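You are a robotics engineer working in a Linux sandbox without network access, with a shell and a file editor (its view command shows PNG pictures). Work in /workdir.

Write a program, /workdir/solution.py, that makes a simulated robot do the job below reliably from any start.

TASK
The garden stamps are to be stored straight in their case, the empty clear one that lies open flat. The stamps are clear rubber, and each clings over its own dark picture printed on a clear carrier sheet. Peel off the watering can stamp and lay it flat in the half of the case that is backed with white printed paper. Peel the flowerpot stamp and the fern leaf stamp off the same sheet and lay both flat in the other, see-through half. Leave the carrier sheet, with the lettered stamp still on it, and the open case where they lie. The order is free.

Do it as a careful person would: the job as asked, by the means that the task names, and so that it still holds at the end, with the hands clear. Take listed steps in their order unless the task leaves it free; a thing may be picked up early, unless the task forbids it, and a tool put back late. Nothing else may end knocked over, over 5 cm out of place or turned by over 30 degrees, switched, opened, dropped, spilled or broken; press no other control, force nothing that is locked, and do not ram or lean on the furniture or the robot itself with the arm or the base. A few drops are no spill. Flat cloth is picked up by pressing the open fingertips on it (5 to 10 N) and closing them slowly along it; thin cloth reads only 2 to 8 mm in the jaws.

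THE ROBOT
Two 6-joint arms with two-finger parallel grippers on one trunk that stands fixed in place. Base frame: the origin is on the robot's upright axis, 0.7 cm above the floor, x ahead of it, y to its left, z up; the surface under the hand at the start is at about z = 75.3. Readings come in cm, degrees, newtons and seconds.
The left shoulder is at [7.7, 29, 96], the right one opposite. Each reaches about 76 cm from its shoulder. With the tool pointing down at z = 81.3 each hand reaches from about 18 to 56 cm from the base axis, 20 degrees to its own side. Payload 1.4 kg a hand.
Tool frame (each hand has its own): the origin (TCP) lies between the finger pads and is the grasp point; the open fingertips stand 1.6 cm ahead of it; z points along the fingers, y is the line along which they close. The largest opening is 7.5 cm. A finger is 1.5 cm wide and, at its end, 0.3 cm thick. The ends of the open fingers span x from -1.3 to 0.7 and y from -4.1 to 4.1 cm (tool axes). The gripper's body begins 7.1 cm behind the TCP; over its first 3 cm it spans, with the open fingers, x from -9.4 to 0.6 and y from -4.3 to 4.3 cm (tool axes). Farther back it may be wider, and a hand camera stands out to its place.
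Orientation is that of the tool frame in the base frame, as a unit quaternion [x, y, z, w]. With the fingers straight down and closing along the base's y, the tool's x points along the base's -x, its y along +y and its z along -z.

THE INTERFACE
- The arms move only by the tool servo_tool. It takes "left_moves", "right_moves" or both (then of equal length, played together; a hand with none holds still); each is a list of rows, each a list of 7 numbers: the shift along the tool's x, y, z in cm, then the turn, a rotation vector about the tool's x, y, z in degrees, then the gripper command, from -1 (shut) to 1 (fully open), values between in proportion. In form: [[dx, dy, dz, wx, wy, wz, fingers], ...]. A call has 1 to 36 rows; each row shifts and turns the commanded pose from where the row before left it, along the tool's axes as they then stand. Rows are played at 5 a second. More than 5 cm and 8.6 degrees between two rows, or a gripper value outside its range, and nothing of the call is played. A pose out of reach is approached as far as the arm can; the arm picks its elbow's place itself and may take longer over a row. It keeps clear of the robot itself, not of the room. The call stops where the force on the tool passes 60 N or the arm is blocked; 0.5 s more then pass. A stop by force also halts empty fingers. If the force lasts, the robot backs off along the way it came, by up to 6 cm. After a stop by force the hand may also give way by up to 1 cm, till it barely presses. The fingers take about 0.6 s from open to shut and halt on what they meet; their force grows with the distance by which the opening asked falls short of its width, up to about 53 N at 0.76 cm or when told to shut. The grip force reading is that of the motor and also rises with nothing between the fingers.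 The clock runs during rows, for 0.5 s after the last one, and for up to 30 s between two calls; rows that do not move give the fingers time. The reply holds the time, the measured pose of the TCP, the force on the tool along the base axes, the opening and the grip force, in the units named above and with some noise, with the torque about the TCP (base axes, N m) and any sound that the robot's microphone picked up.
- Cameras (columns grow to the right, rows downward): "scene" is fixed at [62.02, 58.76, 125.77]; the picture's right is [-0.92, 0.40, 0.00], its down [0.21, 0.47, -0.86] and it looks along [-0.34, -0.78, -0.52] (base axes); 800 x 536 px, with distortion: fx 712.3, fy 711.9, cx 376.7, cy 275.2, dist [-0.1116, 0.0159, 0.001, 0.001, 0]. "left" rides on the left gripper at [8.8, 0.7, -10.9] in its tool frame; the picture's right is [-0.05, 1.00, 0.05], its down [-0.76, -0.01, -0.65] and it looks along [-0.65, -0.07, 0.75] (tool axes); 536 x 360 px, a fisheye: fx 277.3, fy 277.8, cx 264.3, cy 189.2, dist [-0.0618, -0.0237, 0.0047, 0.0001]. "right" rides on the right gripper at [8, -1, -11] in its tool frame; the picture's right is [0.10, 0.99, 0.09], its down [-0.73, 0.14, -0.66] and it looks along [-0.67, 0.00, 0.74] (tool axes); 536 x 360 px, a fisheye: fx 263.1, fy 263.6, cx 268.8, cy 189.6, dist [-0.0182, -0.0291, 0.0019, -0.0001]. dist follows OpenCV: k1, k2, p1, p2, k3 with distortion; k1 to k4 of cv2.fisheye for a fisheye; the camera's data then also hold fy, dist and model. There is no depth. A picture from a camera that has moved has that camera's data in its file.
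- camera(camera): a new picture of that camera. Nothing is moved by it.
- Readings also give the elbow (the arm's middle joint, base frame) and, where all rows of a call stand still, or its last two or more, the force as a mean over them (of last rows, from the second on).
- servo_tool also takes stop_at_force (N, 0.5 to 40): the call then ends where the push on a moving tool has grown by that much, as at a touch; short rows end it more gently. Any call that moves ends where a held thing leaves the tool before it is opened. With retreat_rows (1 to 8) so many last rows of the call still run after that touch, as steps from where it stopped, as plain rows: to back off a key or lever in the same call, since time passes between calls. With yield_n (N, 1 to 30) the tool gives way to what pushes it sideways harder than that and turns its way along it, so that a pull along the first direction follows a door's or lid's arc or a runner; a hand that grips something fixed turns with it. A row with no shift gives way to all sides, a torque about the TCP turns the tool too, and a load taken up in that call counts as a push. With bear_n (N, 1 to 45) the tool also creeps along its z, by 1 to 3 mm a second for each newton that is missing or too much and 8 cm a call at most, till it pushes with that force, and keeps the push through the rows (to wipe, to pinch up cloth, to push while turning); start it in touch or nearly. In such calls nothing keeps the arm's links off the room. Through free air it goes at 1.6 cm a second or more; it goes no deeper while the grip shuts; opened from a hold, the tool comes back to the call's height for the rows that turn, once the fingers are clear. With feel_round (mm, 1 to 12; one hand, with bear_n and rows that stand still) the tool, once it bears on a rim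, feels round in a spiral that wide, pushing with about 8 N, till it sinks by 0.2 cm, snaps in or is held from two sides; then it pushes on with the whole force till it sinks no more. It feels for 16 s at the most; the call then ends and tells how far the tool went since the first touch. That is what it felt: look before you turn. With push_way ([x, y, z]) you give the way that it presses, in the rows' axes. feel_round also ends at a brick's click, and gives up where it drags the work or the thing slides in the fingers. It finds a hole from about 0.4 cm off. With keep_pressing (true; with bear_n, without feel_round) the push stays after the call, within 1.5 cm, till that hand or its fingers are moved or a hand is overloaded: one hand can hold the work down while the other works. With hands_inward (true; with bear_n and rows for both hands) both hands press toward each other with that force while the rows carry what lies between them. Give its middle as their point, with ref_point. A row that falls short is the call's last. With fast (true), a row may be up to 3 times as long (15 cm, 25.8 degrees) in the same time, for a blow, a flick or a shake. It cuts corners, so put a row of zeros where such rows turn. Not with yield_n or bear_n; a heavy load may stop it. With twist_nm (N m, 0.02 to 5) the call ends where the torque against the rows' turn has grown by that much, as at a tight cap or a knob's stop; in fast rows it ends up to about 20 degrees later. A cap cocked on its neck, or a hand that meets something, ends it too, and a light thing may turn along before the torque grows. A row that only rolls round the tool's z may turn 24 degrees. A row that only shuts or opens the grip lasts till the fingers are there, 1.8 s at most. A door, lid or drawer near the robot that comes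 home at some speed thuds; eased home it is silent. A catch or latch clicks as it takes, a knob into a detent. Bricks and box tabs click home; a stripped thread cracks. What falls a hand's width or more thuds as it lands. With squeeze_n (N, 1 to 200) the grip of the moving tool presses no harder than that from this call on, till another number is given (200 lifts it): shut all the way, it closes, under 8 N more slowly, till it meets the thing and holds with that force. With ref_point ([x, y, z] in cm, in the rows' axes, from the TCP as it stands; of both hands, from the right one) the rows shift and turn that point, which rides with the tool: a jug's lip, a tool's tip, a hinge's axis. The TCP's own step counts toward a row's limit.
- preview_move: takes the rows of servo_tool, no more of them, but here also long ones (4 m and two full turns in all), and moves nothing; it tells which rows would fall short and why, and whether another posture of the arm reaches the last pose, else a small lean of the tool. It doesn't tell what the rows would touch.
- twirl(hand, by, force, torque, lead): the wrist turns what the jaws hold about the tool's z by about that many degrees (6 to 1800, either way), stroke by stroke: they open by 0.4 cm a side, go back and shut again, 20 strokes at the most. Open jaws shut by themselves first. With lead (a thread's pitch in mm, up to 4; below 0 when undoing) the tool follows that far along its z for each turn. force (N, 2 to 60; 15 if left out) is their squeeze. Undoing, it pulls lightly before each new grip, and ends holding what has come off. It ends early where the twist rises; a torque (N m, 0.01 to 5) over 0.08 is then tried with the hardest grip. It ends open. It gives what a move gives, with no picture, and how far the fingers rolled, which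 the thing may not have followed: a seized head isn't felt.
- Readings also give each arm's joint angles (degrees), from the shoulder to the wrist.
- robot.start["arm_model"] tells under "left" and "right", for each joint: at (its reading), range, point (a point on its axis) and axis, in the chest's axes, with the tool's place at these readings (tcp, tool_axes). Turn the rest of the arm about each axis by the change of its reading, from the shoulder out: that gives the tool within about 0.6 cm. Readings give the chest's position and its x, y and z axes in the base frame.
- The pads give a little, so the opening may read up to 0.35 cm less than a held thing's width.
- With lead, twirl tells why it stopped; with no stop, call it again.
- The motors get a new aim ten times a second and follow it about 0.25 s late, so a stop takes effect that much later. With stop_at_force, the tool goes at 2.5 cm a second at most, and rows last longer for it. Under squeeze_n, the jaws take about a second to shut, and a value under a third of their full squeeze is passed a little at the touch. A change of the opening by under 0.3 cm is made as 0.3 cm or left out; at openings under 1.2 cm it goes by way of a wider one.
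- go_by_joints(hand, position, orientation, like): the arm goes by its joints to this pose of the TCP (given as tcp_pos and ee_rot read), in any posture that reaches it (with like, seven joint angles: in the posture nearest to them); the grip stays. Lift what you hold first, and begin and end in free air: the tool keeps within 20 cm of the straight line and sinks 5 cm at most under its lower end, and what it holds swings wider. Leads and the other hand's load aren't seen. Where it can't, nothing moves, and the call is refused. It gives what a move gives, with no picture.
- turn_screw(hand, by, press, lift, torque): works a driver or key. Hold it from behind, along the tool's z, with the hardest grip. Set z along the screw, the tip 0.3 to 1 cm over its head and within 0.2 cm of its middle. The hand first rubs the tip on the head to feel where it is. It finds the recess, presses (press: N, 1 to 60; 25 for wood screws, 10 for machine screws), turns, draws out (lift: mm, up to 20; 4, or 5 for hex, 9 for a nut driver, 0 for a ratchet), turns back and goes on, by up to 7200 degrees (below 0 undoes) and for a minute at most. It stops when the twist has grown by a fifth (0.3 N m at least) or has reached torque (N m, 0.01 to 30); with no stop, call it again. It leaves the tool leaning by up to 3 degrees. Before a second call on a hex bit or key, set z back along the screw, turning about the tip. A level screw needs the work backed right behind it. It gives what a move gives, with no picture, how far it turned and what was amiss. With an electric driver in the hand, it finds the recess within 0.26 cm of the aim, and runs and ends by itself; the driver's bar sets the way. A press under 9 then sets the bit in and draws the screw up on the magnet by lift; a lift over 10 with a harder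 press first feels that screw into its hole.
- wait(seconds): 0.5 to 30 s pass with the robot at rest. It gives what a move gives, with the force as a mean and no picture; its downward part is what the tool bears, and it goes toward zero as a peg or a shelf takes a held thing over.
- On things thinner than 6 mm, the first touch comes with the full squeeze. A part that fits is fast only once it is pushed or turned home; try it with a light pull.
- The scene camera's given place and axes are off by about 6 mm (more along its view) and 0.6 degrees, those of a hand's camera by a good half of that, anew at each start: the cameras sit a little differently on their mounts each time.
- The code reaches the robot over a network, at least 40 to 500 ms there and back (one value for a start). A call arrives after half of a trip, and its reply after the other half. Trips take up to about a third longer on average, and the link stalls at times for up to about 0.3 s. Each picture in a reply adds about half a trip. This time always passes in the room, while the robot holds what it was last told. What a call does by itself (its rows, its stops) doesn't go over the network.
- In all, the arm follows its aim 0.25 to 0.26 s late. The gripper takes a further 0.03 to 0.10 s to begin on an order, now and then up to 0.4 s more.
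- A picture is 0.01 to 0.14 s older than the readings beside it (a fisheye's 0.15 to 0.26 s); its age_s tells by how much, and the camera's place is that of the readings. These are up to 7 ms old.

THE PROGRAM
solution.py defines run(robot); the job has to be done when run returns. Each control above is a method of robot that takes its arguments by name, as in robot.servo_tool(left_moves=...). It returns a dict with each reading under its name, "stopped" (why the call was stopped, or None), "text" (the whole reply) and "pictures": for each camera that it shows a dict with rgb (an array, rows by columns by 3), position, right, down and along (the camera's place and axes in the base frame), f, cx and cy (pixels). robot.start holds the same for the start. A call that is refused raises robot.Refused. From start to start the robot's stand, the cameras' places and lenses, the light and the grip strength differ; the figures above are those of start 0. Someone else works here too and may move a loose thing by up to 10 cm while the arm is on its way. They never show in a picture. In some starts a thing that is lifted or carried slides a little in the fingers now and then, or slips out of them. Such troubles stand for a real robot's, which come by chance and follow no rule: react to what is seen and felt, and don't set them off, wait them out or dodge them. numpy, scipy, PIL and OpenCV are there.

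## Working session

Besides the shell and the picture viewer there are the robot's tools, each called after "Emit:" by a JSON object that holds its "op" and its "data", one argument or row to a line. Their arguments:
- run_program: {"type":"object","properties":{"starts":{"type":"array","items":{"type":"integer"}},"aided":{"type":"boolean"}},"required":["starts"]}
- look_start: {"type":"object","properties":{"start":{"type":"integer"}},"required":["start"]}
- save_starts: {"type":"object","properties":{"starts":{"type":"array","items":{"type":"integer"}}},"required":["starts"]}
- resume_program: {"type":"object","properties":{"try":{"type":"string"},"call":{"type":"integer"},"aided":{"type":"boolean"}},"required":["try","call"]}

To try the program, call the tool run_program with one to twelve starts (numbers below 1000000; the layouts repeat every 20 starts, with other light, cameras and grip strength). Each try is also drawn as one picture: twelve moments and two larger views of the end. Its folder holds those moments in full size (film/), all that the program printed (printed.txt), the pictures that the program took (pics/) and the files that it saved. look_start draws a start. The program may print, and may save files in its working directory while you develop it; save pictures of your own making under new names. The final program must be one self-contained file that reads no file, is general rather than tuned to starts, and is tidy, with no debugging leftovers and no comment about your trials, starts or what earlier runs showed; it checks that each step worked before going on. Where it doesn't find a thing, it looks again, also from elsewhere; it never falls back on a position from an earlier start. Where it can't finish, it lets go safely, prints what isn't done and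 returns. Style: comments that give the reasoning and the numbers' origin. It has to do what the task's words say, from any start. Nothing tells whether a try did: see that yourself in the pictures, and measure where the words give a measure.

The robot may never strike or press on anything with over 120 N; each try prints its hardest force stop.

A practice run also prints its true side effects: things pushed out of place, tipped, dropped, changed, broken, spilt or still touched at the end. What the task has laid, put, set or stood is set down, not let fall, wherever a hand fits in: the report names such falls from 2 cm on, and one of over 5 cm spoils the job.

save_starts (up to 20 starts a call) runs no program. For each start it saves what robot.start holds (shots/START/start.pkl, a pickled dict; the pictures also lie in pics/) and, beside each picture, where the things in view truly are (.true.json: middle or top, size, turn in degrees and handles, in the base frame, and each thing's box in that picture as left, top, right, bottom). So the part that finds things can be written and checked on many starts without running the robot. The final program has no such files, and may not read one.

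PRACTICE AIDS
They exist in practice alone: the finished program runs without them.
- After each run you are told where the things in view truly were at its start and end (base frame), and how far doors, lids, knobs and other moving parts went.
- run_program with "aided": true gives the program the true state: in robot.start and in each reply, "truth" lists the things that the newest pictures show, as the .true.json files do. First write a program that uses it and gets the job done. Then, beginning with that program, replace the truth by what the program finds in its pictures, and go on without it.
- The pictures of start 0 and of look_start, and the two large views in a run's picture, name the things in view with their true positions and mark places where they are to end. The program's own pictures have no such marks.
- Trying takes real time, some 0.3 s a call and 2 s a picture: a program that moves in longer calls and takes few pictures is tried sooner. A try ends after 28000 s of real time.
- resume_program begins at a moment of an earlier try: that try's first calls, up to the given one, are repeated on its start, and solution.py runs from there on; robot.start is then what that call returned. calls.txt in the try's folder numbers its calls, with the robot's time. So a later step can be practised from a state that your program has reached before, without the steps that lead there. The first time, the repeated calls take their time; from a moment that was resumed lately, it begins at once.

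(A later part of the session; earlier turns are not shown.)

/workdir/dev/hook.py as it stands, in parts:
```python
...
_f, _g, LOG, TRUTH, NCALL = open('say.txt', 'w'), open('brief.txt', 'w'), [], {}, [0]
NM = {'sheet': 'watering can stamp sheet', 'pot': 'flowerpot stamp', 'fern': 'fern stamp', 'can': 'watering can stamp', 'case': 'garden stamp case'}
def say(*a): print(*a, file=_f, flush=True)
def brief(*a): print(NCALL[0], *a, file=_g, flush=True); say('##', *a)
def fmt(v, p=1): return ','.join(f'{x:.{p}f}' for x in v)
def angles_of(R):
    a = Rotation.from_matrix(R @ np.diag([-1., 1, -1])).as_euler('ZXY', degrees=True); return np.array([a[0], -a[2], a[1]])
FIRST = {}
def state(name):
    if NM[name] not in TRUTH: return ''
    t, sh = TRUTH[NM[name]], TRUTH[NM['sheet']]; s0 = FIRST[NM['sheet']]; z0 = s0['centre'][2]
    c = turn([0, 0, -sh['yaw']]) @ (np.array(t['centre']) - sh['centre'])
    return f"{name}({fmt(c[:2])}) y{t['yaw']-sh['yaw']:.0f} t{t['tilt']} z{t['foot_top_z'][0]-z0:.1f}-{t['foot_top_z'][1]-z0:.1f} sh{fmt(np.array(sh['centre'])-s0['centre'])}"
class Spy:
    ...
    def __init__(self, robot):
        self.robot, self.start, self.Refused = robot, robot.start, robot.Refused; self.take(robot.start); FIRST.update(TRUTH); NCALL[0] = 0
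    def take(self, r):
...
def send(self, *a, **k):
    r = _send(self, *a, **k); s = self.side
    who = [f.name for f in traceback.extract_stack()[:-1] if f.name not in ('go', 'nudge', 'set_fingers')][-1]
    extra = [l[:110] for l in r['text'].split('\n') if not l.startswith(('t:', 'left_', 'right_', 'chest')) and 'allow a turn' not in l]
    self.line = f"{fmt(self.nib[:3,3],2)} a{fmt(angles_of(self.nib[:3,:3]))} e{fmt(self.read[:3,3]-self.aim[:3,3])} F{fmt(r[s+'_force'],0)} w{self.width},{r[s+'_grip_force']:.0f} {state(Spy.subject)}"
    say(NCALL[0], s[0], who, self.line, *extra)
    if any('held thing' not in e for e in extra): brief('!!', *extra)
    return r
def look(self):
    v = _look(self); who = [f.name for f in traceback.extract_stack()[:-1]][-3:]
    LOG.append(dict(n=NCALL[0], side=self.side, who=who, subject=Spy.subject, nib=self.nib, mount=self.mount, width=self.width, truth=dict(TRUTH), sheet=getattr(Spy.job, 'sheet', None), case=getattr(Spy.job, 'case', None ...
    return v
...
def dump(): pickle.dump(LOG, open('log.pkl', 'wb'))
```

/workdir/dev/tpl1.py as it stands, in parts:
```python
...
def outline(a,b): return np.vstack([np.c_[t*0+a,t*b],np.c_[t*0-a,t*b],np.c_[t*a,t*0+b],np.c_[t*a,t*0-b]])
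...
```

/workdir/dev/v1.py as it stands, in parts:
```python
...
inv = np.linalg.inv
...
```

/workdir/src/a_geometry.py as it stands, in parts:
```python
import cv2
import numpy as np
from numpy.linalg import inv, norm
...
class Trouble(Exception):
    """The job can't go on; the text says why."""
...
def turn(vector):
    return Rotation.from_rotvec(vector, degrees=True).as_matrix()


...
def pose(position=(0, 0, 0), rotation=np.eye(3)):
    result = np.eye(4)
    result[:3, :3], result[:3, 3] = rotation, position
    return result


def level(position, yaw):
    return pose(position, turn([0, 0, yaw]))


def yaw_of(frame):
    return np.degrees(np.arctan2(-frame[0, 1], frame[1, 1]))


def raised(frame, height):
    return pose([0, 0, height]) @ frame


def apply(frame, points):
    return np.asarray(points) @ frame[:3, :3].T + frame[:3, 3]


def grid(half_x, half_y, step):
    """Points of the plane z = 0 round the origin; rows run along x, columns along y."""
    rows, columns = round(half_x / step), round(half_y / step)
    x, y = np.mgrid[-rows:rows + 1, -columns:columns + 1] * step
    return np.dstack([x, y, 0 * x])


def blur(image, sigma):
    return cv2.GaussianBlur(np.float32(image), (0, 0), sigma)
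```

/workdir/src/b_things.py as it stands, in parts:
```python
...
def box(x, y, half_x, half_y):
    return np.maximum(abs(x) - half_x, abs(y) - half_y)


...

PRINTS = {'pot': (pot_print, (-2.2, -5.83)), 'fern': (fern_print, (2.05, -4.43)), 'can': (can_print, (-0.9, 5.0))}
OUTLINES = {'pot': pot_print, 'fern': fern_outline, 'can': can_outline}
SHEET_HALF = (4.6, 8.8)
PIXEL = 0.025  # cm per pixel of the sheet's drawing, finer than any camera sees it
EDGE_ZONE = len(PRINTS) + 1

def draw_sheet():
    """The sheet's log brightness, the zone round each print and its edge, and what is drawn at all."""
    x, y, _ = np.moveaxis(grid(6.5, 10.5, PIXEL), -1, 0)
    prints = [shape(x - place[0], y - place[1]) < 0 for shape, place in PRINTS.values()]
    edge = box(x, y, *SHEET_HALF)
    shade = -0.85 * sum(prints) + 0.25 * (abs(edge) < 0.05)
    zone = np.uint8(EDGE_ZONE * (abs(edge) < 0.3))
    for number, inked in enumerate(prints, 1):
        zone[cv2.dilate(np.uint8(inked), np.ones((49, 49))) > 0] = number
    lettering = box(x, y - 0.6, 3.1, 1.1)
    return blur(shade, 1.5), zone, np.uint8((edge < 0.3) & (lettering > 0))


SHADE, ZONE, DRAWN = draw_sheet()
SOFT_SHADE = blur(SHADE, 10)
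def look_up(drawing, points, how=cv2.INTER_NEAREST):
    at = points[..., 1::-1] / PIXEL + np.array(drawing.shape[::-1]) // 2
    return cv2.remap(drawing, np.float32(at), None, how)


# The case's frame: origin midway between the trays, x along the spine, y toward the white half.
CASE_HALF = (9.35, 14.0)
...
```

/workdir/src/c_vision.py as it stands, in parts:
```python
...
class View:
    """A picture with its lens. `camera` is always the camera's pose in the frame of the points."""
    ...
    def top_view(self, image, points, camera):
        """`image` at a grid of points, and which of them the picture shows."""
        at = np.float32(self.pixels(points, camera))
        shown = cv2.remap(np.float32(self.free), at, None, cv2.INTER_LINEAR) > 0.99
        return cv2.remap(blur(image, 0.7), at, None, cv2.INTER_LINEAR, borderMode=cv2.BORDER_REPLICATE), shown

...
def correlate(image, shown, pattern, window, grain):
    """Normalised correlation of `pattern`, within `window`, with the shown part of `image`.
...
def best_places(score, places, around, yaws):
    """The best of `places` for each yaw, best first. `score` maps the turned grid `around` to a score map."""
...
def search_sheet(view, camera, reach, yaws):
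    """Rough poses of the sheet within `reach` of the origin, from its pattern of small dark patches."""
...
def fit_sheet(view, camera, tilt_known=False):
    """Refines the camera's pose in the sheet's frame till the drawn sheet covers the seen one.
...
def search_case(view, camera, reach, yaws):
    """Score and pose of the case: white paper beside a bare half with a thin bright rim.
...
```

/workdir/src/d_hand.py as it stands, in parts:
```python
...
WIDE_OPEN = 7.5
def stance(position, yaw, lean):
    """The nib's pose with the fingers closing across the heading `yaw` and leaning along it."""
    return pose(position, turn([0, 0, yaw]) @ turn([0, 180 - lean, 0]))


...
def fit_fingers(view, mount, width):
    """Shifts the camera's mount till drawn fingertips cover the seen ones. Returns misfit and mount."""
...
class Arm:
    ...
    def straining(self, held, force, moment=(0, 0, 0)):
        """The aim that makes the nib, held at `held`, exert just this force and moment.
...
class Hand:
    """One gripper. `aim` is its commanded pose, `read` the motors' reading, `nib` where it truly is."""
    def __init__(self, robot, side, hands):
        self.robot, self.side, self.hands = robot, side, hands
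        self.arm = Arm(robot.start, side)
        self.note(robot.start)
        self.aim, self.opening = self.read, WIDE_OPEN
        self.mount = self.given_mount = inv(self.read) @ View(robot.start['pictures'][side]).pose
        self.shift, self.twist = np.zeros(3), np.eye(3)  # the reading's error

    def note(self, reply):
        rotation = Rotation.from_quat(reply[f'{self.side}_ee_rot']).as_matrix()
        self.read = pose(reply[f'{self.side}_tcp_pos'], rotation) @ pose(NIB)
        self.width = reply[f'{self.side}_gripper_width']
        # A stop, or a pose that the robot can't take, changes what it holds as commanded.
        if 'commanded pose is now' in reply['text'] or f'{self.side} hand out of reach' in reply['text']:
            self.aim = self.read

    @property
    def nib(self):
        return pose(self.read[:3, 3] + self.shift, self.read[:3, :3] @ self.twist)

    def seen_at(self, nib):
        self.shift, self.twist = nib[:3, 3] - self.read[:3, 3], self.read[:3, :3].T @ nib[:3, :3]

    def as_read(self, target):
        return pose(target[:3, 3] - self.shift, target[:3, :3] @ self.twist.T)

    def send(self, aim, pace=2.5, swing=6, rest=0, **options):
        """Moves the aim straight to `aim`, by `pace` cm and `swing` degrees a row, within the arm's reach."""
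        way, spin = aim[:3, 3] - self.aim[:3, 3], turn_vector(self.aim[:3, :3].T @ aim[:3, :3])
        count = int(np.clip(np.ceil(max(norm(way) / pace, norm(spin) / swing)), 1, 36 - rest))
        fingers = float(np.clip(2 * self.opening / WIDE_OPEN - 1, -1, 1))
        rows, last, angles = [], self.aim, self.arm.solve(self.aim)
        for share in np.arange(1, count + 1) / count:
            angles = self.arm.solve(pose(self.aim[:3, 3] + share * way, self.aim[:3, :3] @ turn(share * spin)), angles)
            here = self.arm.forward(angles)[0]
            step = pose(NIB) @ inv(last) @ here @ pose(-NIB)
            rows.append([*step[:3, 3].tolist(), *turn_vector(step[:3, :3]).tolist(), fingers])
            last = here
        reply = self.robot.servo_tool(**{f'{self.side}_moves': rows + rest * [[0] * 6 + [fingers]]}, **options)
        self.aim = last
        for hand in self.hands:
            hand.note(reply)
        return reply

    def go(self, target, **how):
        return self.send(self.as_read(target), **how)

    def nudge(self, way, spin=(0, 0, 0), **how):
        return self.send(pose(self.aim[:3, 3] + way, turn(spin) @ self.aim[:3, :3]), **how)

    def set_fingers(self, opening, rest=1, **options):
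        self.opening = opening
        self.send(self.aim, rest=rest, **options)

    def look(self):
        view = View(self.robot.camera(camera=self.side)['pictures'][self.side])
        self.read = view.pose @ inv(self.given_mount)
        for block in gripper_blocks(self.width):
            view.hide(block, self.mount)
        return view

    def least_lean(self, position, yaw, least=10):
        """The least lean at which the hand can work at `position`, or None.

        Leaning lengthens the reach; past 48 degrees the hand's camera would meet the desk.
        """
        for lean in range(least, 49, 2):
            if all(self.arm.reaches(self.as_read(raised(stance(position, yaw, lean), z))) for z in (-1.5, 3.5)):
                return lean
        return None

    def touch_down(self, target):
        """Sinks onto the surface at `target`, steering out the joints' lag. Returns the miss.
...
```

```bash
cd /workdir && python3 - <<'E'
s=open('src/a_geometry.py').read()
s=s.replace("import cv2\n","from typing import Callable, NamedTuple\n\nimport cv2\n",1)
s=s.replace('''    return cv2.GaussianBlur(np.float32(image), (0, 0), sigma)

''','''    return cv2.GaussianBlur(np.float32(image), (0, 0), sigma)


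def disc(size):
    return cv2.getStructuringElement(cv2.MORPH_ELLIPSE, (size, size))

''')
open('src/a_geometry.py','w').write(s)

s=open('src/b_things.py').read()
a=s.index("PRINTS = {"); b=s.index('SHEET_HALF =')
s=s[:a]+'''class Stamp(NamedTuple):
    name: str
    picture: Callable  # its dark print
    outline: Callable  # the print without its holes; the rubber stands out by RUBBER_MARGIN
    home: tuple        # where it clings, in the sheet's frame
    widths: tuple      # between the jaws, along its y and along its x
    grip: float        # where along its x it is pinched for peeling
    slim: bool         # whether the jaws meet it only at two narrow points
    spot: tuple        # where it goes, in the case's frame


RUBBER_MARGIN = 0.12
# The case's frame: origin midway between the trays, x along the spine, y toward the white half.
CASE_HALF = (9.35, 14.0)
TRAY_HALF = (9.1, 6.2)
TRAY_Y = 7.45
# The fern goes first: it lies farthest, so for it the hand's camera hangs lowest over the case.
STAMPS = [
    Stamp('fern leaf', fern_print, fern_outline, (2.05, -4.43), (5.45, 2.0), 0.0, True, (3.5, -TRAY_Y)),
    Stamp('flowerpot', pot_print, pot_print, (-2.2, -5.83), (3.0, 2.5), -0.7, False, (-3.0, -TRAY_Y)),
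    Stamp('watering can', can_print, can_outline, (-0.9, 5.0), (3.3, 4.0), -0.9, False, (-1.0, TRAY_Y)),
]

# The sheet's frame: origin in its middle, x from the pot toward the fern, y toward the can.
'''+s[b:s.index("# The case's frame")]
s=s.replace("len(PRINTS)","len(STAMPS)").replace("[shape(x - place[0], y - place[1]) < 0 for shape, place in PRINTS.values()]","[stamp.picture(x - stamp.home[0], y - stamp.home[1]) < 0 for stamp in STAMPS]")
open('src/b_things.py','w').write(s)

s=open('src/c_vision.py').read()
s+='''# Clear rubber shows in two ways: its edges that face the camera shine as thin lines, and it lays
# a beige haze on what is under it. These are the changes that the haze makes, in logarithms.
HAZE_ON_INK = 0.3     # brightness
HAZE_ON_MAT = 0.04    # warmth
HAZE_ON_PAPER = 0.02  # warmth
CELL = 0.1            # cm per pixel of the top views in which rubber is sought


def rubber_clues(view, camera, places):
    """Top views of brightness, warmth and thin bright lines, and where they are seen steeply enough."""
    top, shown = view.top_view(view.log, places, camera)
    warmth, _ = view.top_view(view.warmth, places, camera)
    lines = np.minimum(cv2.morphologyEx(top, cv2.MORPH_TOPHAT, disc(7)), 0.15)
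    return top, warmth, lines, shown & (camera[2, 3] > 0.3 * norm(camera[:3, 3] - places, axis=2))


def match_rubber(stamp, camera, places, lines, haze, yaws):
    """Score and pose of `stamp`. `lines` and `haze` (1 under rubber) are each an image and where it holds."""
    toward_camera = camera[:2, 3] - places.mean(axis=(0, 1))[:2]

    def score(points):
        edge = stamp.outline(points[..., 0], points[..., 1]) - RUBBER_MARGIN
        facing = np.dstack(np.gradient(edge, CELL)) @ toward_camera / norm(toward_camera)
        shine = np.exp(-(edge / 0.16) ** 2) * np.clip(0.5 + 1.5 * facing, 0, 1)
        matches = correlate(*lines, shine, edge < 0.8, 0.008), correlate(*haze, 1.0 * (edge < 0), edge < 0.8, 0.25)
        return norm(np.maximum(matches, 0), axis=0)

    return best_places(score, places, grid(4.8, 4.8, CELL), yaws)[0]


def search_round_sheet(stamp, before, now, reach, yaws):
    """Score and pose of `stamp` in the sheet's frame, from what has changed since it clung at home.

    `before` and `now` are a view and its camera each, from about the same place.
    """
    offsets = grid(reach + 4, reach + 4, CELL)
    places = offsets + [*stamp.home, 0]
    old_top, old_warmth, old_lines, old_shown = rubber_clues(*before, places)
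    top, warmth, lines, shown = rubber_clues(*now, places)
    shown &= old_shown
    ink = look_up(SOFT_SHADE, places) / SHADE.min()
    blank = shown & (ink < 0.1)

    def change(difference, sigma):
        """What isn't shared by the blank surroundings, as a shadow or the exposure would be."""
        return blur((difference - blur(difference * blank, sigma) / (blur(blank, sigma) + 1e-4)) * shown, 2)

    haze = np.where(blank, change(np.clip(warmth - old_warmth, -0.08, 0.08), 40) / HAZE_ON_MAT,
                    change(top - old_top, 10) / HAZE_ON_INK / np.maximum(ink, 0.3))
    haze = np.clip(haze + (stamp.outline(offsets[..., 0], offsets[..., 1]) < RUBBER_MARGIN), -0.3, 1.3)
    new_lines = blur(np.maximum(lines - cv2.dilate(old_lines, disc(5)), 0), 1)
    return match_rubber(stamp, now[1], places, (new_lines, shown), (haze, blank | shown & (ink > 0.3)), yaws)


def search_round_case(stamp, view, camera, centre, taken):
    """Score and pose of `stamp` near `centre`, in the case's frame. `taken` lists other things: pose, shape."""
    places = grid(9, 9, CELL) + [*centre, 0.1]
    _, warmth, lines, shown = rubber_clues(view, camera, places)
    for frame, shape in taken:
        shown &= shape(*np.moveaxis(apply(inv(frame), places), -1, 0)[:2]) > 1
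    tray = box(places[..., 0], places[..., 1] - TRAY_Y, *TRAY_HALF)
    paper = shown & (tray < -0.7)
    haze = blur(warmth - np.median(warmth[paper]), 1) / HAZE_ON_PAPER if paper.any() else 0 * warmth
    # Lines that run straight along the case for 7 cm are its rims and hinges.
    thick = cv2.dilate(lines, disc(7))
    rims = np.maximum(*(cv2.morphologyEx(thick, cv2.MORPH_OPEN, np.ones(size)) for size in ((71, 1), (1, 71))))
    return match_rubber(stamp, camera, places, (blur(lines, 1), shown & (rims < 0.05) & (tray > 0)), (haze, paper),
                        range(0, 360, 8))


'''
open('src/c_vision.py','w').write(s)

s=open('src/d_hand.py').read()
s=s.replace("        self.shift, self.twist = np.zeros(3), np.eye(3)  # the reading's error\n","        self.twist = np.eye(3)  # the reading's error of tilt, in the tool's axes\n")
a=s.index("    @property\n    def nib"); b=s.index("    def send(")
s=s[:a]+'''    @property
    def nib(self):
        return self.read @ pose(rotation=self.twist)

    @property
    def camera(self):
        return self.nib @ self.mount

    def as_read(self, target):
        return target @ pose(rotation=self.twist.T)

'''+s[b:]
s=s.replace('''    def least_lean(self, position, yaw, least=10):''','''    def least_lean(self, position, yaw, least=14):''')
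open('src/d_hand.py','w').write(s)
E
cat > src/e_job.py <<'E'
# ------------------------------------------------------------------------------ the job

HOVER = 4.5     # the nib's height for aiming and carrying: a drooping stamp clears the rim, a lost one falls little
PRESS = 6       # N on the sheet while the jaws close, or they ride up over the 3 mm of rubber
SQUEEZE = 30    # N; the full squeeze can flick a stamp away as it comes free
ARCH = 0.8      # the jaws are set this much narrower than a stamp, which arches between them once it is free
SHEET_MATCH = 0.6   # least scores that count as found: midway between those of the
CASE_MATCH = 0.5    # things themselves and those of the best look-alikes on the desk
STAMP_MATCH = 0.6


class Job:
    """`sheet` and `case` are their poses as last seen, `stored` holds the stored stamps' poses in the case."""

    def __init__(self, robot):
        self.robot, self.hands = robot, []
        self.hands += [Hand(robot, side, self.hands) for side in ('left', 'right')]
        self.sheet = self.case = None
        self.stored = {}
        self.calibrated = []

    # -- finding things

    def park(self, hand):
        """Up, then aside: out of the other hand's way and out of the scene camera's view of the work."""
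        rest = stance([30, 28 if hand.side == 'left' else -28, 92], 0, 15)
        if hand.read[2, 3] < rest[2, 3] - 6:
            hand.nudge([-2, 0, 5])
        if norm(hand.read[:3, 3] - rest[:3, 3]) > 3:
            hand.send(rest, rest=1)

    def read_desk(self, view, camera):
        """Searches a whole picture for the sheet and the case. Returns whether it showed both."""
        desk = pose([45, 0, 76])  # the middle of what the arms reach, at about the desk's height
        for _, guess in search_sheet(view, inv(desk) @ camera, 30, range(0, 360, 8))[:3]:
            match, fitted = fit_sheet(view, inv(desk @ guess) @ camera, tilt_known=not view.fisheye)
            if match > SHEET_MATCH:
                sheet = camera @ inv(fitted)
                self.sheet = level(sheet[:3, 3], yaw_of(sheet))
                desk[2, 3] = sheet[2, 3]
                break
        rough = desk @ search_case(view, inv(desk) @ camera, 30, range(0, 360, 6))[1]
        score, correction = search_case(view, inv(rough) @ camera, 2, range(-3, 4))
        if score > CASE_MATCH:
            self.case = rough @ correction
        return match > SHEET_MATCH and score > CASE_MATCH

    def look_over_desk(self):
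        """Finds the sheet and the case with the scene camera, or failing that with the hands' cameras."""
        for hand in self.hands:
            self.park(hand)
        view = View(self.robot.camera(camera='scene')['pictures']['scene'])
        if self.read_desk(view, view.pose):
            return
        self.sheet = self.case = None
        for hand in self.hands:
            for x in (32, 40, 48):
                hand.send(stance([x, 5 if hand.side == 'left' else -5, 90], 0, 14), rest=2)
                self.read_desk(hand.look(), hand.camera)
            self.park(hand)
            if self.sheet is not None and self.case is not None:
                return
        raise Trouble('the carrier sheet or the open case is nowhere to be seen')

    def sight_sheet(self, hand, reach=5, yaws=(-6, 0, 6)):
        """Fixes the sheet's pose against this hand's readings. Returns the view and its camera, or None.

        The sheet lies level, so a tilt that it seems to have is the reading's error.
        """
        view = hand.look()
        guesses = []
        for height in (-1.5, 0, 1.5):
            camera = raised(inv(self.sheet) @ hand.camera, height)
            score, found = search_sheet(view, camera, reach, yaws)[0]
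            guesses.append((score, inv(found) @ camera))
        match, camera = fit_sheet(view, max(guesses, key=lambda guess: guess[0])[1])
        if match < SHEET_MATCH:
            return None
        nib = camera @ inv(hand.mount)
        heading = turn([0, 0, yaw_of(hand.read) - yaw_of(nib)])
        self.sheet = pose(hand.read[:3, 3] - heading @ nib[:3, 3], heading)
        self.case[2, 3] = self.sheet[2, 3]  # the trays' floors are level with the sheet
        hand.twist = hand.read[:3, :3].T @ heading @ nib[:3, :3]
        return view, camera

    def sight_case(self, hand):
        """Fixes the case's pose against this hand's readings. Returns the view and its camera, or None."""
        view = hand.look()
        score, found = search_case(view, inv(self.case) @ hand.camera, 12, range(-36, 37, 3))
        if score < CASE_MATCH:
            return None
        self.case = self.case @ found
        return view, inv(self.case) @ hand.camera

    def survey_sheet(self, hand, stamp):
        """A steep look at the whole sheet, with the fingertips seen against the plain mat beyond it."""
        for _ in range(2):
            place = apply(self.sheet, [0, stamp.home[1] / 2, 9]) - [4, 0, 0]
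            hand.opening = WIDE_OPEN
            hand.go(stance(place, 0, hand.least_lean(place, 0, least=20) or 40), rest=2)
            if hand not in self.calibrated:
                self.calibrate(hand)
            sight = self.sight_sheet(hand, 12, range(-36, 37, 6))
            if sight and norm(apply(self.sheet, [0, stamp.home[1] / 2, 9]) - [4, 0, 0] - place) < 5:
                return sight
            self.look_over_desk()
        raise Trouble('the hand\'s camera does not find the carrier sheet')

    def calibrate(self, hand):
        """The fingertips lie up to 1 cm from where the camera's data put them, so they are measured."""
        fits = []
        for way in ([-1.5, 2, 1], [0, -4, 1], [1.5, 2, -2]):
            fits.append(fit_fingers(hand.look(), hand.given_mount, hand.width))
            if len(fits) == 1 and fits[0][0] < 0.1:  # more than this means clutter behind the tips
                break
            hand.nudge(way, rest=2)
        hand.mount = min(fits, key=lambda fit: fit[0])[1]
        self.calibrated.append(hand)

    def seek_round_case(self, hand, stamp, centre):
        """Looks steeply down at `centre` (case's frame). Returns the stamp's pose there, or None."""
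        place = apply(self.case, [*centre, 6])
        hand.opening = WIDE_OPEN
        hand.go(stance(place, 0, hand.least_lean(place, 0, least=4) or 30), rest=2)
        sight = self.sight_case(hand)
        if sight is None:
            return None
        taken = [(frame, other.outline) for other, frame in self.stored.items()]
        taken.append((inv(self.case) @ self.sheet, lambda x, y: box(x, y, *SHEET_HALF)))
        score, found = search_round_case(stamp, *sight, centre, taken)
        return found if score > STAMP_MATCH else None

    # -- handling

    def plan_grip(self, hand, stamp, frame, clinging):
        """The nib's pose for a pinch on the stamp at `frame`, and the stamp's width there."""
        plans = []
        for quarter in (0, 2) if clinging else range(4):
            yaw = (yaw_of(frame) + 90 * quarter + 180) % 360 - 180
            point = apply(frame, [stamp.grip if clinging else 0, 0, 0])
            lean = hand.least_lean(point, yaw)
            if lean is not None:
                # The leaning fingertip meets the rubber with a V whose middle lies ahead of the nib.
                ahead = 0 if stamp.grip and clinging else 0.17 / np.tan(np.radians(2 * lean))
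                target = stance(point - turn([0, 0, yaw]) @ [ahead, 0, 0], yaw, lean)
                plans.append((lean + abs(yaw) / 4, target, stamp.widths[quarter % 2]))
        if not plans:
            raise Trouble('it lies out of reach')
        return min(plans, key=lambda plan: plan[0])[1:]

    def stand_on(self, hand, target, tolerance, press):
        """Sets the open fingertips down at `target`, anew if they miss it, and presses them on."""
        for tries_left in (3, 2, 1, 0):
            miss = hand.touch_down(target)
            along, across, _ = abs(turn([0, 0, -yaw_of(target)]) @ miss)
            if (along < tolerance and across < 0.3) or not tries_left:
                break
            hand.nudge([*-miss[:2], 4], pace=0.3)
        hand.send(hand.arm.straining(hand.read, (0, 0, -press)), pace=0.3)

    def close_on(self, hand, width):
        """Closes in the smallest steps that the gripper makes, as jaws that hit the rubber fast jump over it."""
        for opening in np.arange(width + 0.2, width - 0.8, -0.32):
            hand.set_fingers(opening)
            if hand.width - opening > 0.12:
                return True
        return False

    def work_loose(self, hand, stamp):
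        """Pinches the stamp and works at it. Returns whether it gave way between the jaws."""
        foot = hand.read
        if not self.close_on(hand, stamp.widths[0]):
            return False
        width = hand.width
        hand.set_fingers(width - ARCH, rest=2, squeeze_n=SQUEEZE)
        heading = turn([0, 0, yaw_of(foot)])
        for stroke_number in range(10):
            if hand.width < width - 0.3:
                return True
            round_number, back = divmod(stroke_number, 2)
            if stamp.slim:
                moment = heading @ [(40 + 8 * round_number) * (-1) ** back, 0, 0]
                aim = hand.arm.straining(foot, (0, 0, -2), moment)
            else:
                tip = turn(heading @ [0, 0 if back else -7 - round_number, 0])
                aim = hand.arm.straining(pose(foot[:3, 3], tip @ foot[:3, :3]), (0, 0, -PRESS))
            hand.send(aim, pace=0.4, swing=1.5)
        return hand.width < width - 0.3

    def let_go(self, hand, width):
        """Opens just clear of the surface: fingers that opened while pressing would shove it."""
        height = hand.read[2, 3]
        hand.send(raised(hand.read, 0.6), pace=0.5)
        for _ in range(5):
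            if hand.read[2, 3] > height + 0.15:
                break
            hand.nudge([0, 0, 0.3])
        hand.set_fingers(min(width + 1.2, WIDE_OPEN), rest=2, squeeze_n=200)
        hand.nudge([0, 0, HOVER], pace=0.8)

    def peel(self, hand, stamp):
        """Returns the width of the stamp if it has left the sheet in the jaws, else None."""
        home = pose([*stamp.home, 0])
        target, width, before = self.hover(hand, stamp, lambda: self.sheet @ home, self.sight_sheet, True)
        self.stand_on(hand, target, 0.15 if stamp.slim else 0.25, PRESS)
        if self.work_loose(hand, stamp):
            hand.go(raised(target, HOVER), pace=0.6, rest=2)
            now = self.sight_sheet(hand)
            if now is None or search_round_sheet(stamp, before, now, 0, range(-40, 41, 8))[0] < STAMP_MATCH + 0.1:
                return width
            hand.go(raised(target, 1), pace=0.6)
        self.let_go(hand, width)
        return None

    def hover(self, hand, stamp, frame, sight, clinging):
        """Brings the open fingers over the stamp, whose pose `frame()` is kept fresh by `sight(hand)`."""
        for _ in range(4):
            target, width = self.plan_grip(hand, stamp, frame(), clinging)
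            grip = inv(frame()) @ target
            hand.opening = width + (1.2 if clinging else 1.8)
            hand.go(raised(target, HOVER), rest=2, squeeze_n=200)
            seen = sight(hand)
            target = frame() @ grip
            if seen and norm(target[:2, 3] - hand.read[:2, 3]) < 1:
                return target, width, seen
        raise Trouble('the hand\'s camera loses it close by')

    def pick_up(self, hand, stamp, frame, sight):
        """Lifts a stamp that lies loose. Returns its width."""
        target, width, _ = self.hover(hand, stamp, frame, sight, False)
        self.stand_on(hand, target, 0.25, PRESS / 2)
        self.close_on(hand, width)
        hand.set_fingers(width - 1.1, rest=2, squeeze_n=SQUEEZE / 3)
        hand.go(raised(target, HOVER), pace=0.6)
        return width

    def lay_down(self, hand, stamp, width):
        """Carries the stamp low to its tray and sets it on the floor there."""
        lean = min(np.degrees(np.arccos(-hand.nib[2, 2])), 26)

        def target():
            return stance(apply(self.case, [*stamp.spot, 0]), 0, lean)

        for _ in range(3):
            hand.go(pose([2, 0, HOVER]) @ target(), pace=1.5, rest=2)
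            if self.sight_case(hand) and norm(target()[:2, 3] - hand.read[:2, 3]) < 5:
                break
        # Coming down backward trails a drooping stamp out flat instead of standing it on end.
        hand.go(raised(target(), 2), pace=0.5)
        hand.touch_down(target())
        self.let_go(hand, width)

    def choose_hand(self, stamp):
        """The hand that has to lean least; between equals, the one on the stamp's side."""
        point, yaw = apply(self.sheet, [*stamp.home, 0]), (yaw_of(self.sheet) + 90) % 180 - 90
        return min(self.hands, key=lambda hand: (hand.least_lean(point, yaw) or 90, norm(hand.read[:3, 3] - point)))

    def store(self, stamp):
        """Brings one stamp into its tray, following it up wherever it gets to."""
        self.look_over_desk()
        hand = self.choose_hand(stamp)
        before = self.survey_sheet(hand, stamp)
        place, on_sheet = pose([*stamp.home, 0]), True
        for _ in range(7):
            if not on_sheet:
                width = self.pick_up(hand, stamp, lambda: self.case @ place, self.sight_case)
            elif norm(place[:2, 3] - stamp.home) > 0.35 or abs(yaw_of(place)) > 10:
                width = self.pick_up(hand, stamp, lambda: self.sheet @ place, self.sight_sheet)
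            else:
                width = self.peel(hand, stamp)
            place = None
            if width:
                self.lay_down(hand, stamp, width)
                place, on_sheet = self.seek_round_case(hand, stamp, stamp.spot), False
            if place is None:
                place, on_sheet = self.seek_lost(hand, stamp, before)
            if not on_sheet and in_its_tray(stamp, place):
                self.stored[stamp] = place
                return
        raise Trouble('it does not stay in the fingers')

    def seek_lost(self, hand, stamp, before):
        """The stamp's pose and whether that is in the sheet's frame (else in the case's)."""
        score, place = search_round_sheet(stamp, before, self.survey_sheet(hand, stamp), 6, range(0, 360, 8))
        if score > STAMP_MATCH:
            return place, True
        home = apply(inv(self.case) @ self.sheet, [*stamp.home, 0])[:2]
        for share in (0.4, 0.7, 1.1):
            place = self.seek_round_case(hand, stamp, home + share * (stamp.spot - home))
            if place is not None:
                return place, False
        raise Trouble('it has left its print and is nowhere to be seen')


def in_its_tray(stamp, place):
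    points = grid(4, 4, CELL)
    x, y, _ = apply(place, points[stamp.outline(points[..., 0], points[..., 1]) < RUBBER_MARGIN]).T
    return box(x, y - stamp.spot[1], *TRAY_HALF).max() < -0.3


def run(robot):
    job = Job(robot)
    for stamp in STAMPS:
        try:
            job.store(stamp)
        except (Trouble, robot.Refused) as trouble:
            print(f'Not done: the {stamp.name} stamp, because {trouble}.')
    for hand in job.hands:
        job.park(hand)
E
python3 - <<'E'
s=open('/workdir/dev/hook.py').read()
s=s.replace("self.robot, self.start, self.Refused = robot, robot.start, robot.Refused;","self.robot, self.start, self.Refused = robot, robot.start, robot.Refused; Spy.job = None;")
s=s.replace("sheet=getattr(Spy.job, 'sheet', None), case=getattr(Spy.job, 'case', None)","sheet=np.copy(Spy.job.sheet), case=np.copy(Spy.job.case)")
s+='''
SHORT = {'fern leaf': 'fern', 'flowerpot': 'pot', 'watering can': 'can'}
CALLS = []
def word(*a): print(*a, end=' ', file=_g, flush=True); say('##', *a)
def wrap(owner, name, after, before=None):
    G = globals(); f = getattr(owner, name) if owner else G[name]
    def g(*a, **k):
        if before: before(*a)
        n = NCALL[0]; r = f(*a, **k); after(r, NCALL[0] - n, *a); return r
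    if owner: setattr(owner, name, g)
    else: G[name] = g
def _begin(job, stamp): Spy.job = job; Spy.subject = SHORT[stamp.name]; word(f'\\n{NCALL[0]} {Spy.subject}:')
def _found(kind):
    def after(r, n, stamp, *a):
        word(f'{kind}@{NCALL[0]} {r[0]:.2f}({fmt(r[1][:2,3])},{yaw_of(r[1]):.0f})'); say('   truth', state(Spy.subject))
        if kind == 'S': CALLS.append(dict(kind=kind, name=stamp.name, views=[(v.n, c) for v, c in a[:2]], args=a[2:], result=r, truth=dict(TRUTH)))
        else: CALLS.append(dict(kind=kind, name=stamp.name, views=[(a[0].n, a[1])], args=(a[2], [(f, s.__name__) for f, s in a[3]]), result=r, truth=dict(TRUTH)))
    return after
def _fit(r, n, view, *a):
    say('FIT', round(r[0], 2))
    if view.fisheye: LOG[-1].update(cam=r[1], match=r[0])
    if r[0] < .8: word(f'fit{r[0]:.2f}')
def _case(r, n, view, cam, reach, yaws):
    say('CASE', round(r[0], 2), r[1][:2, 3])
    if r[0] < .58 and reach < 30: word(f'case{r[0]:.2f}')
wrap(Hand, 'look', lambda r, n, h: setattr(r, 'n', NCALL[0]))
wrap(Job, 'store', lambda r, n, *a: word('DONE', state(Spy.subject)), _begin)
wrap(None, 'fit_fingers', lambda r, n, *a: word(f'cal{r[0]:.2f}'))
wrap(None, 'fit_sheet', _fit); wrap(None, 'search_case', _case)
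wrap(None, 'search_round_sheet', _found('S')); wrap(None, 'search_round_case', _found('C'))
wrap(Job, 'stand_on', lambda r, n, j, h, t, *a: word(f'| {h.side[0]}{angles_of(t[:3,:3])[1]:.0f} n{n} x{(h.nib-t)[0,3]:.2f}'))
wrap(Job, 'close_on', lambda r, n, j, h, *a: word(f'w{h.width}' + ('' if r else '?')))
wrap(Job, 'work_loose', lambda r, n, j, h, *a: word(('gave' if r else 'HELD') + str(n), *state(Spy.subject).split()[3:4]))
wrap(Job, 'pick_up', lambda r, n, *a: word('PICK', *state(Spy.subject).split()[3:4]))
wrap(Job, 'lay_down', lambda r, n, *a: word('lay', *state(Spy.subject).split()[3:4]))
_run = run
def run(robot):
    robot = Spy(robot)
    try: _run(robot)
    finally: dump(); pickle.dump(CALLS, open('found.pkl', 'wb'))
    if TRUTH:
        robot.camera(camera='scene'); word('\\nEND', *[' '.join(state(n).split()[2:4]) for n in SHORT.values()], 'case', fmt(np.array(TRUTH[NM['case']]['centre']) - FIRST[NM['case']]['centre']))
    word('\\n')
'''
s=s.replace("not in ('go', 'nudge', 'set_fingers')","not in ('go', 'nudge', 'set_fingers', 'g')")
open('/workdir/dev/hook.py','w').write(s)
E
cat > dev/mk.sh <<'E'
cd /workdir; cat src/*.py dev/hook.py $@ > solution.py; python3 -m py_compile solution.py && python3 -m pyflakes solution.py 2>/dev/null | head
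E
cat > dev/br.sh <<'E'
cd /workdir; r=$(ls runs | tail -1 | cut -c1-3); for d in runs/${1:-$r}_*; do echo -n "${d#runs/}"; cat $d/brief.txt; cat $d/printed.txt | tail -3; done
E
sh dev/mk.sh
```

```text
(no output)
```

Emit:
{"op": "run_program", "data": {
  "starts": [5,13,16,17],
  "aided": true
}}

```text
start 5: the program ran to its end; ended at 615 s after 365 calls; force stops 0; side effects: none; picture: runs/018_start5/film.png
truly, at the start (base frame, cm): watering can stamp middle [44.5, 0.4, 76.2], turned -5.0 degrees; garden stamp case cover tray top [27.0, 3.9, 76.1], turned -95.0 degrees; flowerpot stamp middle [41.6, -10.2, 76.2], turned -5.0 degrees; garden stamp case base tray top [25.6, -10.9, 76.1], turned -95.0 degrees; fern stamp middle [45.9, -9.2, 76.2], turned -5.0 degrees; garden stamp case middle [25.6, -11.0, 76.2], turned -95.0 degrees; watering can stamp sheet middle [44.3, -4.6, 76.0], turned -5.0 degrees; thank-you stamp middle [44.3, -4.0, 76.2], turned -5.0 degrees; garden stamp case spine middle [26.3, -3.4, 75.9], turned to 90.0 degrees (shut 0.0, open 90.0); garden stamp case sleeve middle [27.0, 4.1, 75.9], turned to -0.0 degrees (shut 0.0, open 5.0); garden stamp case lid middle [27.1, 4.5, 76.1], turned to 90.0 degrees (shut 0.0, open 90.0); tea stamp case spine middle [59.6, -32.2, 77.2], turned to -0.0 degrees (shut 0.0, open 90.0); desk mat middle [61.5, -6.2, 75.9], turned -95.0 degrees; cardstock sheet middle [53.5, 35.2, 75.9], its own corners [[44.9, 42.1, 75.9], [44.1, 29.4, 75.9], [62.2, 28.3, 75.9], [62.9, 41.0, 75.9]], 100% lying open; tea stamp case sleeve middle [59.0, -38.8, 77.9], turned to -0.0 degrees (shut 0.0, open 5.0); tea stamp case lid middle [58.9, -39.3, 77.7], turned to -0.0 degrees (shut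 0.0, open 90.0)
truly, at the end (base frame, cm): watering can stamp middle [28.1, 3.6, 76.3], turned -1.0 degrees; garden stamp case cover tray top [27.0, 3.9, 76.1], turned -95.0 degrees; flowerpot stamp middle [23.4, -10.9, 76.3], turned 0.0 degrees; garden stamp case base tray top [25.6, -10.9, 76.1], turned -95.0 degrees; fern stamp middle [44.4, -12.3, 76.4], turned -4.0 degrees; garden stamp case middle [25.6, -11.0, 76.2], turned -95.0 degrees; cardstock sheet middle [51.6, 19.8, 75.9], its own corners [[43.6, 27.4, 75.9], [41.7, 14.8, 75.9], [59.6, 12.2, 75.9], [61.5, 24.8, 75.9]], 100% lying open; watering can stamp sheet middle [42.6, -8.8, 76.2], turned -3.0 degrees; garden stamp case lid middle [27.1, 4.5, 76.1], turned to 90.0 degrees (shut 0.0, open 90.0); thank-you stamp middle [42.7, -8.2, 76.3], turned -3.0 degrees; cardstock sheet middle [53.5, 35.2, 75.9], its own corners [[44.9, 42.1, 75.9], [44.1, 29.4, 75.9], [62.2, 28.3, 75.9], [62.9, 41.0, 75.9]], 100% lying open; garden stamp case sleeve middle [27.0, 4.1, 75.9], turned to -0.0 degrees (shut 0.0, open 5.0); garden stamp case spine middle [26.3, -3.4, 75.9], turned to 90.0 degrees (shut 0.0, open 90.0); tea stamp case spine middle [59.6, -32.2, 77.2], turned to -0.0 degrees (shut 0.0, open 90.0); tea stamp case sleeve middle [59.0, -38.8, 77.9], turned to -0.0 degrees (shut 0.0, open 5.0); tea stamp case lid middle [58.9, -39.3, 77.7], turned to -0.0 degrees (shut 0.0, open 90.0)
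truly, parts that move: garden stamp case spine turns from 0 (shut) to 90 (open) degrees: 90 at the start, 90 to 90 on the way, 90 at the end; garden stamp case sleeve turns from 0 (shut) to 5 (open) degrees: -0 at the start, -0 to -0 on the way, -0 at the end; garden stamp case lid turns from 0 (shut) to 90 (open) degrees: 90 at the start, 90 to 90 on the way, 90 at the end; tea stamp case spine turns from 0 (shut) to 90 (open) degrees: -0 at the start, -0 to -0 on the way, -0 at the end; tea stamp case sleeve turns from 0 (shut) to 5 (open) degrees: -0 at the start, -0 to -0 on the way, -0 at the end; tea stamp case lid turns from 0 (shut) to 90 (open) degrees: -0 at the start, -0 to -0 on the way, -0 at the end; butterfly stamp case spine turns from 0 (shut) to 90 (open) degrees: 0 at the start, 0 to 0 on the way, 0 at the end; leaf stamp case spine turns from 0 (shut) to 90 (open) degrees: 0 at the start, 0 to 0 on the way, 0 at the end
Not done: the fern leaf stamp, because it does not stay in the fingers.
Not done: the watering can stamp, because it has left its print and is nowhere to be seen.

start 13: the program ran to its end; ended at 273 s after 141 calls; force stops 0; side effects: none; picture: runs/018_start13/film.png
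truly, at the start (base frame, cm): watering can stamp middle [52.0, 2.2, 76.6], turned 0.0 degrees; garden stamp case cover tray top [34.3, 3.9, 76.5], turned -90.0 degrees; flowerpot stamp middle [50.2, -8.7, 76.6], turned 0.0 degrees; garden stamp case base tray top [34.4, -11.0, 76.5], turned -90.0 degrees; fern stamp middle [54.4, -7.2, 76.6], turned 0.0 degrees; garden stamp case middle [34.4, -11.1, 76.6], turned -90.0 degrees; garden stamp case spine middle [34.4, -3.5, 76.3], turned to 90.0 degrees (shut 0.0, open 90.0); garden stamp case sleeve middle [34.3, 4.1, 76.3], turned to -0.0 degrees (shut 0.0, open 5.0); garden stamp case lid middle [34.3, 4.5, 76.5], turned to 90.0 degrees (shut 0.0, open 90.0); watering can stamp sheet middle [52.3, -2.9, 76.4], turned 0.0 degrees; thank-you stamp middle [52.3, -2.3, 76.6], turned 0.0 degrees; cardstock sheet middle [57.6, 37.7, 76.2], its own corners [[48.3, 43.7, 76.2], [48.8, 31.0, 76.2], [66.9, 31.7, 76.2], [66.4, 44.4, 76.2]], 100% lying open; tea stamp case spine middle [70.3, -28.8, 77.6], turned to -0.0 degrees (shut 0.0, open 90.0); tea stamp case sleeve middle [70.4, -35.4, 78.3], turned to -0.0 degrees (shut 0.0, open 5.0); cardstock sheet middle [57.2, 22.2, 76.2], its own corners [[48.4, 28.9, 76.2], [47.8, 16.3, 76.2], [65.9, 15.4, 76.2], [66.5, 28.1, 76.2]], 100% lying open; tea stamp case lid middle [70.4, -35.9, 78.1], turned to -0.0 degrees (shut 0.0, open 90.0)
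truly, at the end (base frame, cm): watering can stamp middle [35.2, 4.2, 76.7], turned 1.0 degrees; garden stamp case cover tray top [34.3, 3.9, 76.5], turned -90.0 degrees; flowerpot stamp middle [31.9, -11.2, 76.7], turned 1.0 degrees; garden stamp case base tray top [34.4, -11.0, 76.5], turned -90.0 degrees; fern stamp middle [38.0, -11.2, 76.7], turned 1.0 degrees; garden stamp case middle [34.4, -11.1, 76.6], turned -90.0 degrees; garden stamp case lid middle [34.3, 4.5, 76.5], turned to 90.0 degrees (shut 0.0, open 90.0); garden stamp case sleeve middle [34.3, 4.0, 76.3], turned to -0.0 degrees (shut 0.0, open 5.0); garden stamp case spine middle [34.3, -3.5, 76.3], turned to 90.0 degrees (shut 0.0, open 90.0); cardstock sheet middle [57.2, 22.2, 76.2], its own corners [[48.4, 28.9, 76.2], [47.8, 16.3, 76.2], [65.9, 15.4, 76.2], [66.5, 28.1, 76.2]], 100% lying open; cardstock sheet middle [57.6, 37.7, 76.2], its own corners [[48.3, 43.7, 76.2], [48.8, 31.0, 76.2], [66.9, 31.7, 76.2], [66.4, 44.4, 76.2]], 100% lying open; watering can stamp sheet middle [52.2, -3.3, 76.5], turned 1.0 degrees; thank-you stamp middle [52.2, -2.7, 76.6], turned 1.0 degrees; grid paper pad middle [62.6, -49.8, 76.6], turned -90.0 degrees; tea stamp case spine middle [70.3, -28.8, 77.6], turned to -0.0 degrees (shut 0.0, open 90.0); tea stamp case sleeve middle [70.4, -35.4, 78.3], turned to -0.0 degrees (shut 0.0, open 5.0)
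truly, parts that move: garden stamp case spine turns from 0 (shut) to 90 (open) degrees: 90 at the start, 90 to 90 on the way, 90 at the end; garden stamp case sleeve turns from 0 (shut) to 5 (open) degrees: -0 at the start, -0 to -0 on the way, -0 at the end; garden stamp case lid turns from 0 (shut) to 90 (open) degrees: 90 at the start, 90 to 90 on the way, 90 at the end; tea stamp case spine turns from 0 (shut) to 90 (open) degrees: -0 at the start, -0 to -0 on the way, -0 at the end; tea stamp case sleeve turns from 0 (shut) to 5 (open) degrees: -0 at the start, -0 to -0 on the way, -0 at the end; tea stamp case lid turns from 0 (shut) to 90 (open) degrees: -0 at the start, -0 to -0 on the way, -0 at the end
Not done: the fern leaf stamp, because it has left its print and is nowhere to be seen.

start 16: the program ran to its end; ended at 222 s after 133 calls; force stops 0; side effects: none; picture: runs/018_start16/film.png
truly, at the start (base frame, cm): watering can stamp middle [57.5, 9.8, 77.1], turned 0.0 degrees; garden stamp case cover tray top [39.7, 11.8, 77.0], turned -90.0 degrees; flowerpot stamp middle [55.5, -1.0, 77.1], turned 0.0 degrees; garden stamp case base tray top [39.7, -3.1, 77.0], turned -90.0 degrees; fern stamp middle [59.7, 0.4, 77.1], turned 0.0 degrees; garden stamp case lid middle [39.7, 12.4, 77.0], turned to 90.0 degrees (shut 0.0, open 90.0); garden stamp case sleeve middle [39.7, 11.9, 76.8], turned to -0.0 degrees (shut 0.0, open 5.0); garden stamp case spine middle [39.7, 4.4, 76.8], turned to 90.0 degrees (shut 0.0, open 90.0); garden stamp case middle [39.7, -3.3, 77.1], turned -90.0 degrees; thank-you stamp middle [57.7, 5.4, 77.1], turned 0.0 degrees; watering can stamp sheet middle [57.7, 4.8, 76.9], turned 0.0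 degrees; cardstock sheet middle [62.8, 29.8, 76.8], its own corners [[54.1, 36.6, 76.8], [53.4, 24.0, 76.8], [71.5, 23.0, 76.8], [72.2, 35.6, 76.8]], 100% lying open; cardstock sheet middle [63.4, 45.3, 76.8], its own corners [[54.1, 51.4, 76.8], [54.5, 38.7, 76.8], [72.6, 39.2, 76.8], [72.2, 51.9, 76.8]], 100% lying open
truly, at the end (base frame, cm): watering can stamp middle [40.0, 11.6, 77.2], turned -1.0 degrees; garden stamp case cover tray top [39.8, 11.7, 77.0], turned -90.0 degrees; flowerpot stamp middle [36.7, -2.5, 77.2], turned 0.0 degrees; garden stamp case base tray top [39.7, -3.2, 77.0], turned -90.0 degrees; fern stamp middle [41.9, -2.8, 77.2], turned 3.0 degrees; garden stamp case lid middle [39.8, 12.3, 77.0], turned to 90.0 degrees (shut 0.0, open 90.0); garden stamp case sleeve middle [39.8, 11.8, 76.8], turned to -0.0 degrees (shut 0.0, open 5.0); garden stamp case spine middle [39.7, 4.3, 76.8], turned to 90.0 degrees (shut 0.0, open 90.0); garden stamp case middle [39.7, -3.3, 77.1], turned -90.0 degrees; cardstock sheet middle [62.8, 29.8, 76.8], its own corners [[54.1, 36.6, 76.8], [53.4, 24.0, 76.8], [71.5, 23.0, 76.8], [72.2, 35.6, 76.8]], 100% lying open; thank-you stamp middle [57.6, 5.4, 77.1], turned 0.0 degrees; watering can stamp sheet middle [57.6, 4.8, 77.0], turned 0.0 degrees; cardstock sheet middle [63.4, 45.3, 76.8], its own corners [[54.1, 51.4, 76.8], [54.5, 38.7, 76.8], [72.6, 39.2, 76.8], [72.2, 51.9, 76.8]], 100% lying open; grid paper pad middle [67.5, -42.2, 77.1], turned -90.0 degrees
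truly, parts that move: garden stamp case lid turns from 0 (shut) to 90 (open) degrees: 90 at the start, 90 to 90 on the way, 90 at the end; garden stamp case sleeve turns from 0 (shut) to 5 (open) degrees: -0 at the start, -0 to -0 on the way, -0 at the end; garden stamp case spine turns from 0 (shut) to 90 (open) degrees: 90 at the start, 90 to 90 on the way, 90 at the end; tea stamp case spine turns from 0 (shut) to 90 (open) degrees: -0 at the start, -0 to -0 on the way, -0 at the end; tea stamp case sleeve turns from 0 (shut) to 5 (open) degrees: -0 at the start, -0 to -0 on the way, -0 at the end; tea stamp case lid turns from 0 (shut) to 90 (open) degrees: -0 at the start, -0 to -0 on the way, -0 at the end

start 17: the program ran to its end; ended at 302 s after 157 calls; force stops 0; side effects: none; picture: runs/018_start17/film.png
truly, at the start (base frame, cm): watering can stamp middle [62.7, 5.3, 75.7], turned -4.0 degrees; garden stamp case cover tray top [45.1, 8.5, 75.6], turned -94.0 degrees; flowerpot stamp middle [59.9, -5.3, 75.7], turned -4.0 degrees; garden stamp case base tray top [44.0, -6.3, 75.6], turned -94.0 degrees; fern stamp middle [64.3, -4.2, 75.7], turned -4.0 degrees; garden stamp case middle [44.0, -6.5, 75.7], turned -94.0 degrees; garden stamp case spine middle [44.6, 1.2, 75.4], turned to 90.0 degrees (shut 0.0, open 90.0); garden stamp case lid middle [45.2, 9.2, 75.6], turned to 90.0 degrees (shut 0.0, open 90.0); garden stamp case sleeve middle [45.1, 8.7, 75.4], turned to -0.0 degrees (shut 0.0, open 5.0); watering can stamp sheet middle [62.5, 0.3, 75.5], turned -4.0 degrees; thank-you stamp middle [62.6, 0.9, 75.7], turned -4.0 degrees
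truly, at the end (base frame, cm): watering can stamp middle [47.0, 8.3, 76.0], turned 1.0 degrees; garden stamp case cover tray top [45.3, 8.3, 75.6], turned -95.0 degrees; flowerpot stamp middle [41.3, -6.6, 75.8], turned 0.0 degrees; garden stamp case base tray top [44.0, -6.5, 75.6], turned -95.0 degrees; fern stamp middle [47.4, -7.0, 75.8], turned -1.0 degrees; garden stamp case lid middle [45.4, 8.9, 75.6], turned to 90.0 degrees (shut 0.0, open 90.0); garden stamp case sleeve middle [45.3, 8.4, 75.4], turned to -0.0 degrees (shut 0.0, open 5.0); garden stamp case middle [44.0, -6.7, 75.7], turned -95.0 degrees; garden stamp case spine middle [44.7, 0.9, 75.4], turned to 90.0 degrees (shut 0.0, open 90.0); cardstock sheet middle [69.4, 24.8, 75.3], its own corners [[61.3, 32.3, 75.3], [59.6, 19.7, 75.3], [77.6, 17.4, 75.3], [79.2, 30.0, 75.3]], 100% lying open
truly, parts that move: garden stamp case spine turns from 0 (shut) to 90 (open) degrees: 90 at the start, 90 to 90 on the way, 90 at the end; garden stamp case lid turns from 0 (shut) to 90 (open) degrees: 90 at the start, 90 to 90 on the way, 90 at the end; garden stamp case sleeve turns from 0 (shut) to 5 (open) degrees: -0 at the start, -0 to -0 on the way, -0 at the end; tea stamp case spine turns from 0 (shut) to 90 (open) degrees: -0 at the start, -0 to -0 on the way, -0 at the end; tea stamp case sleeve turns from 0 (shut) to 5 (open) degrees: -0 at the start, -0 to -0 on the way, -0 at the end; tea stamp case lid turns from 0 (shut) to 90 (open) degrees: -0 at the start, -0 to -0 on the way, -0 at the end; butterfly stamp case spine turns from 0 (shut) to 90 (open) degrees: 0 at the start, 0 to 0 on the way, 0 at the end
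```

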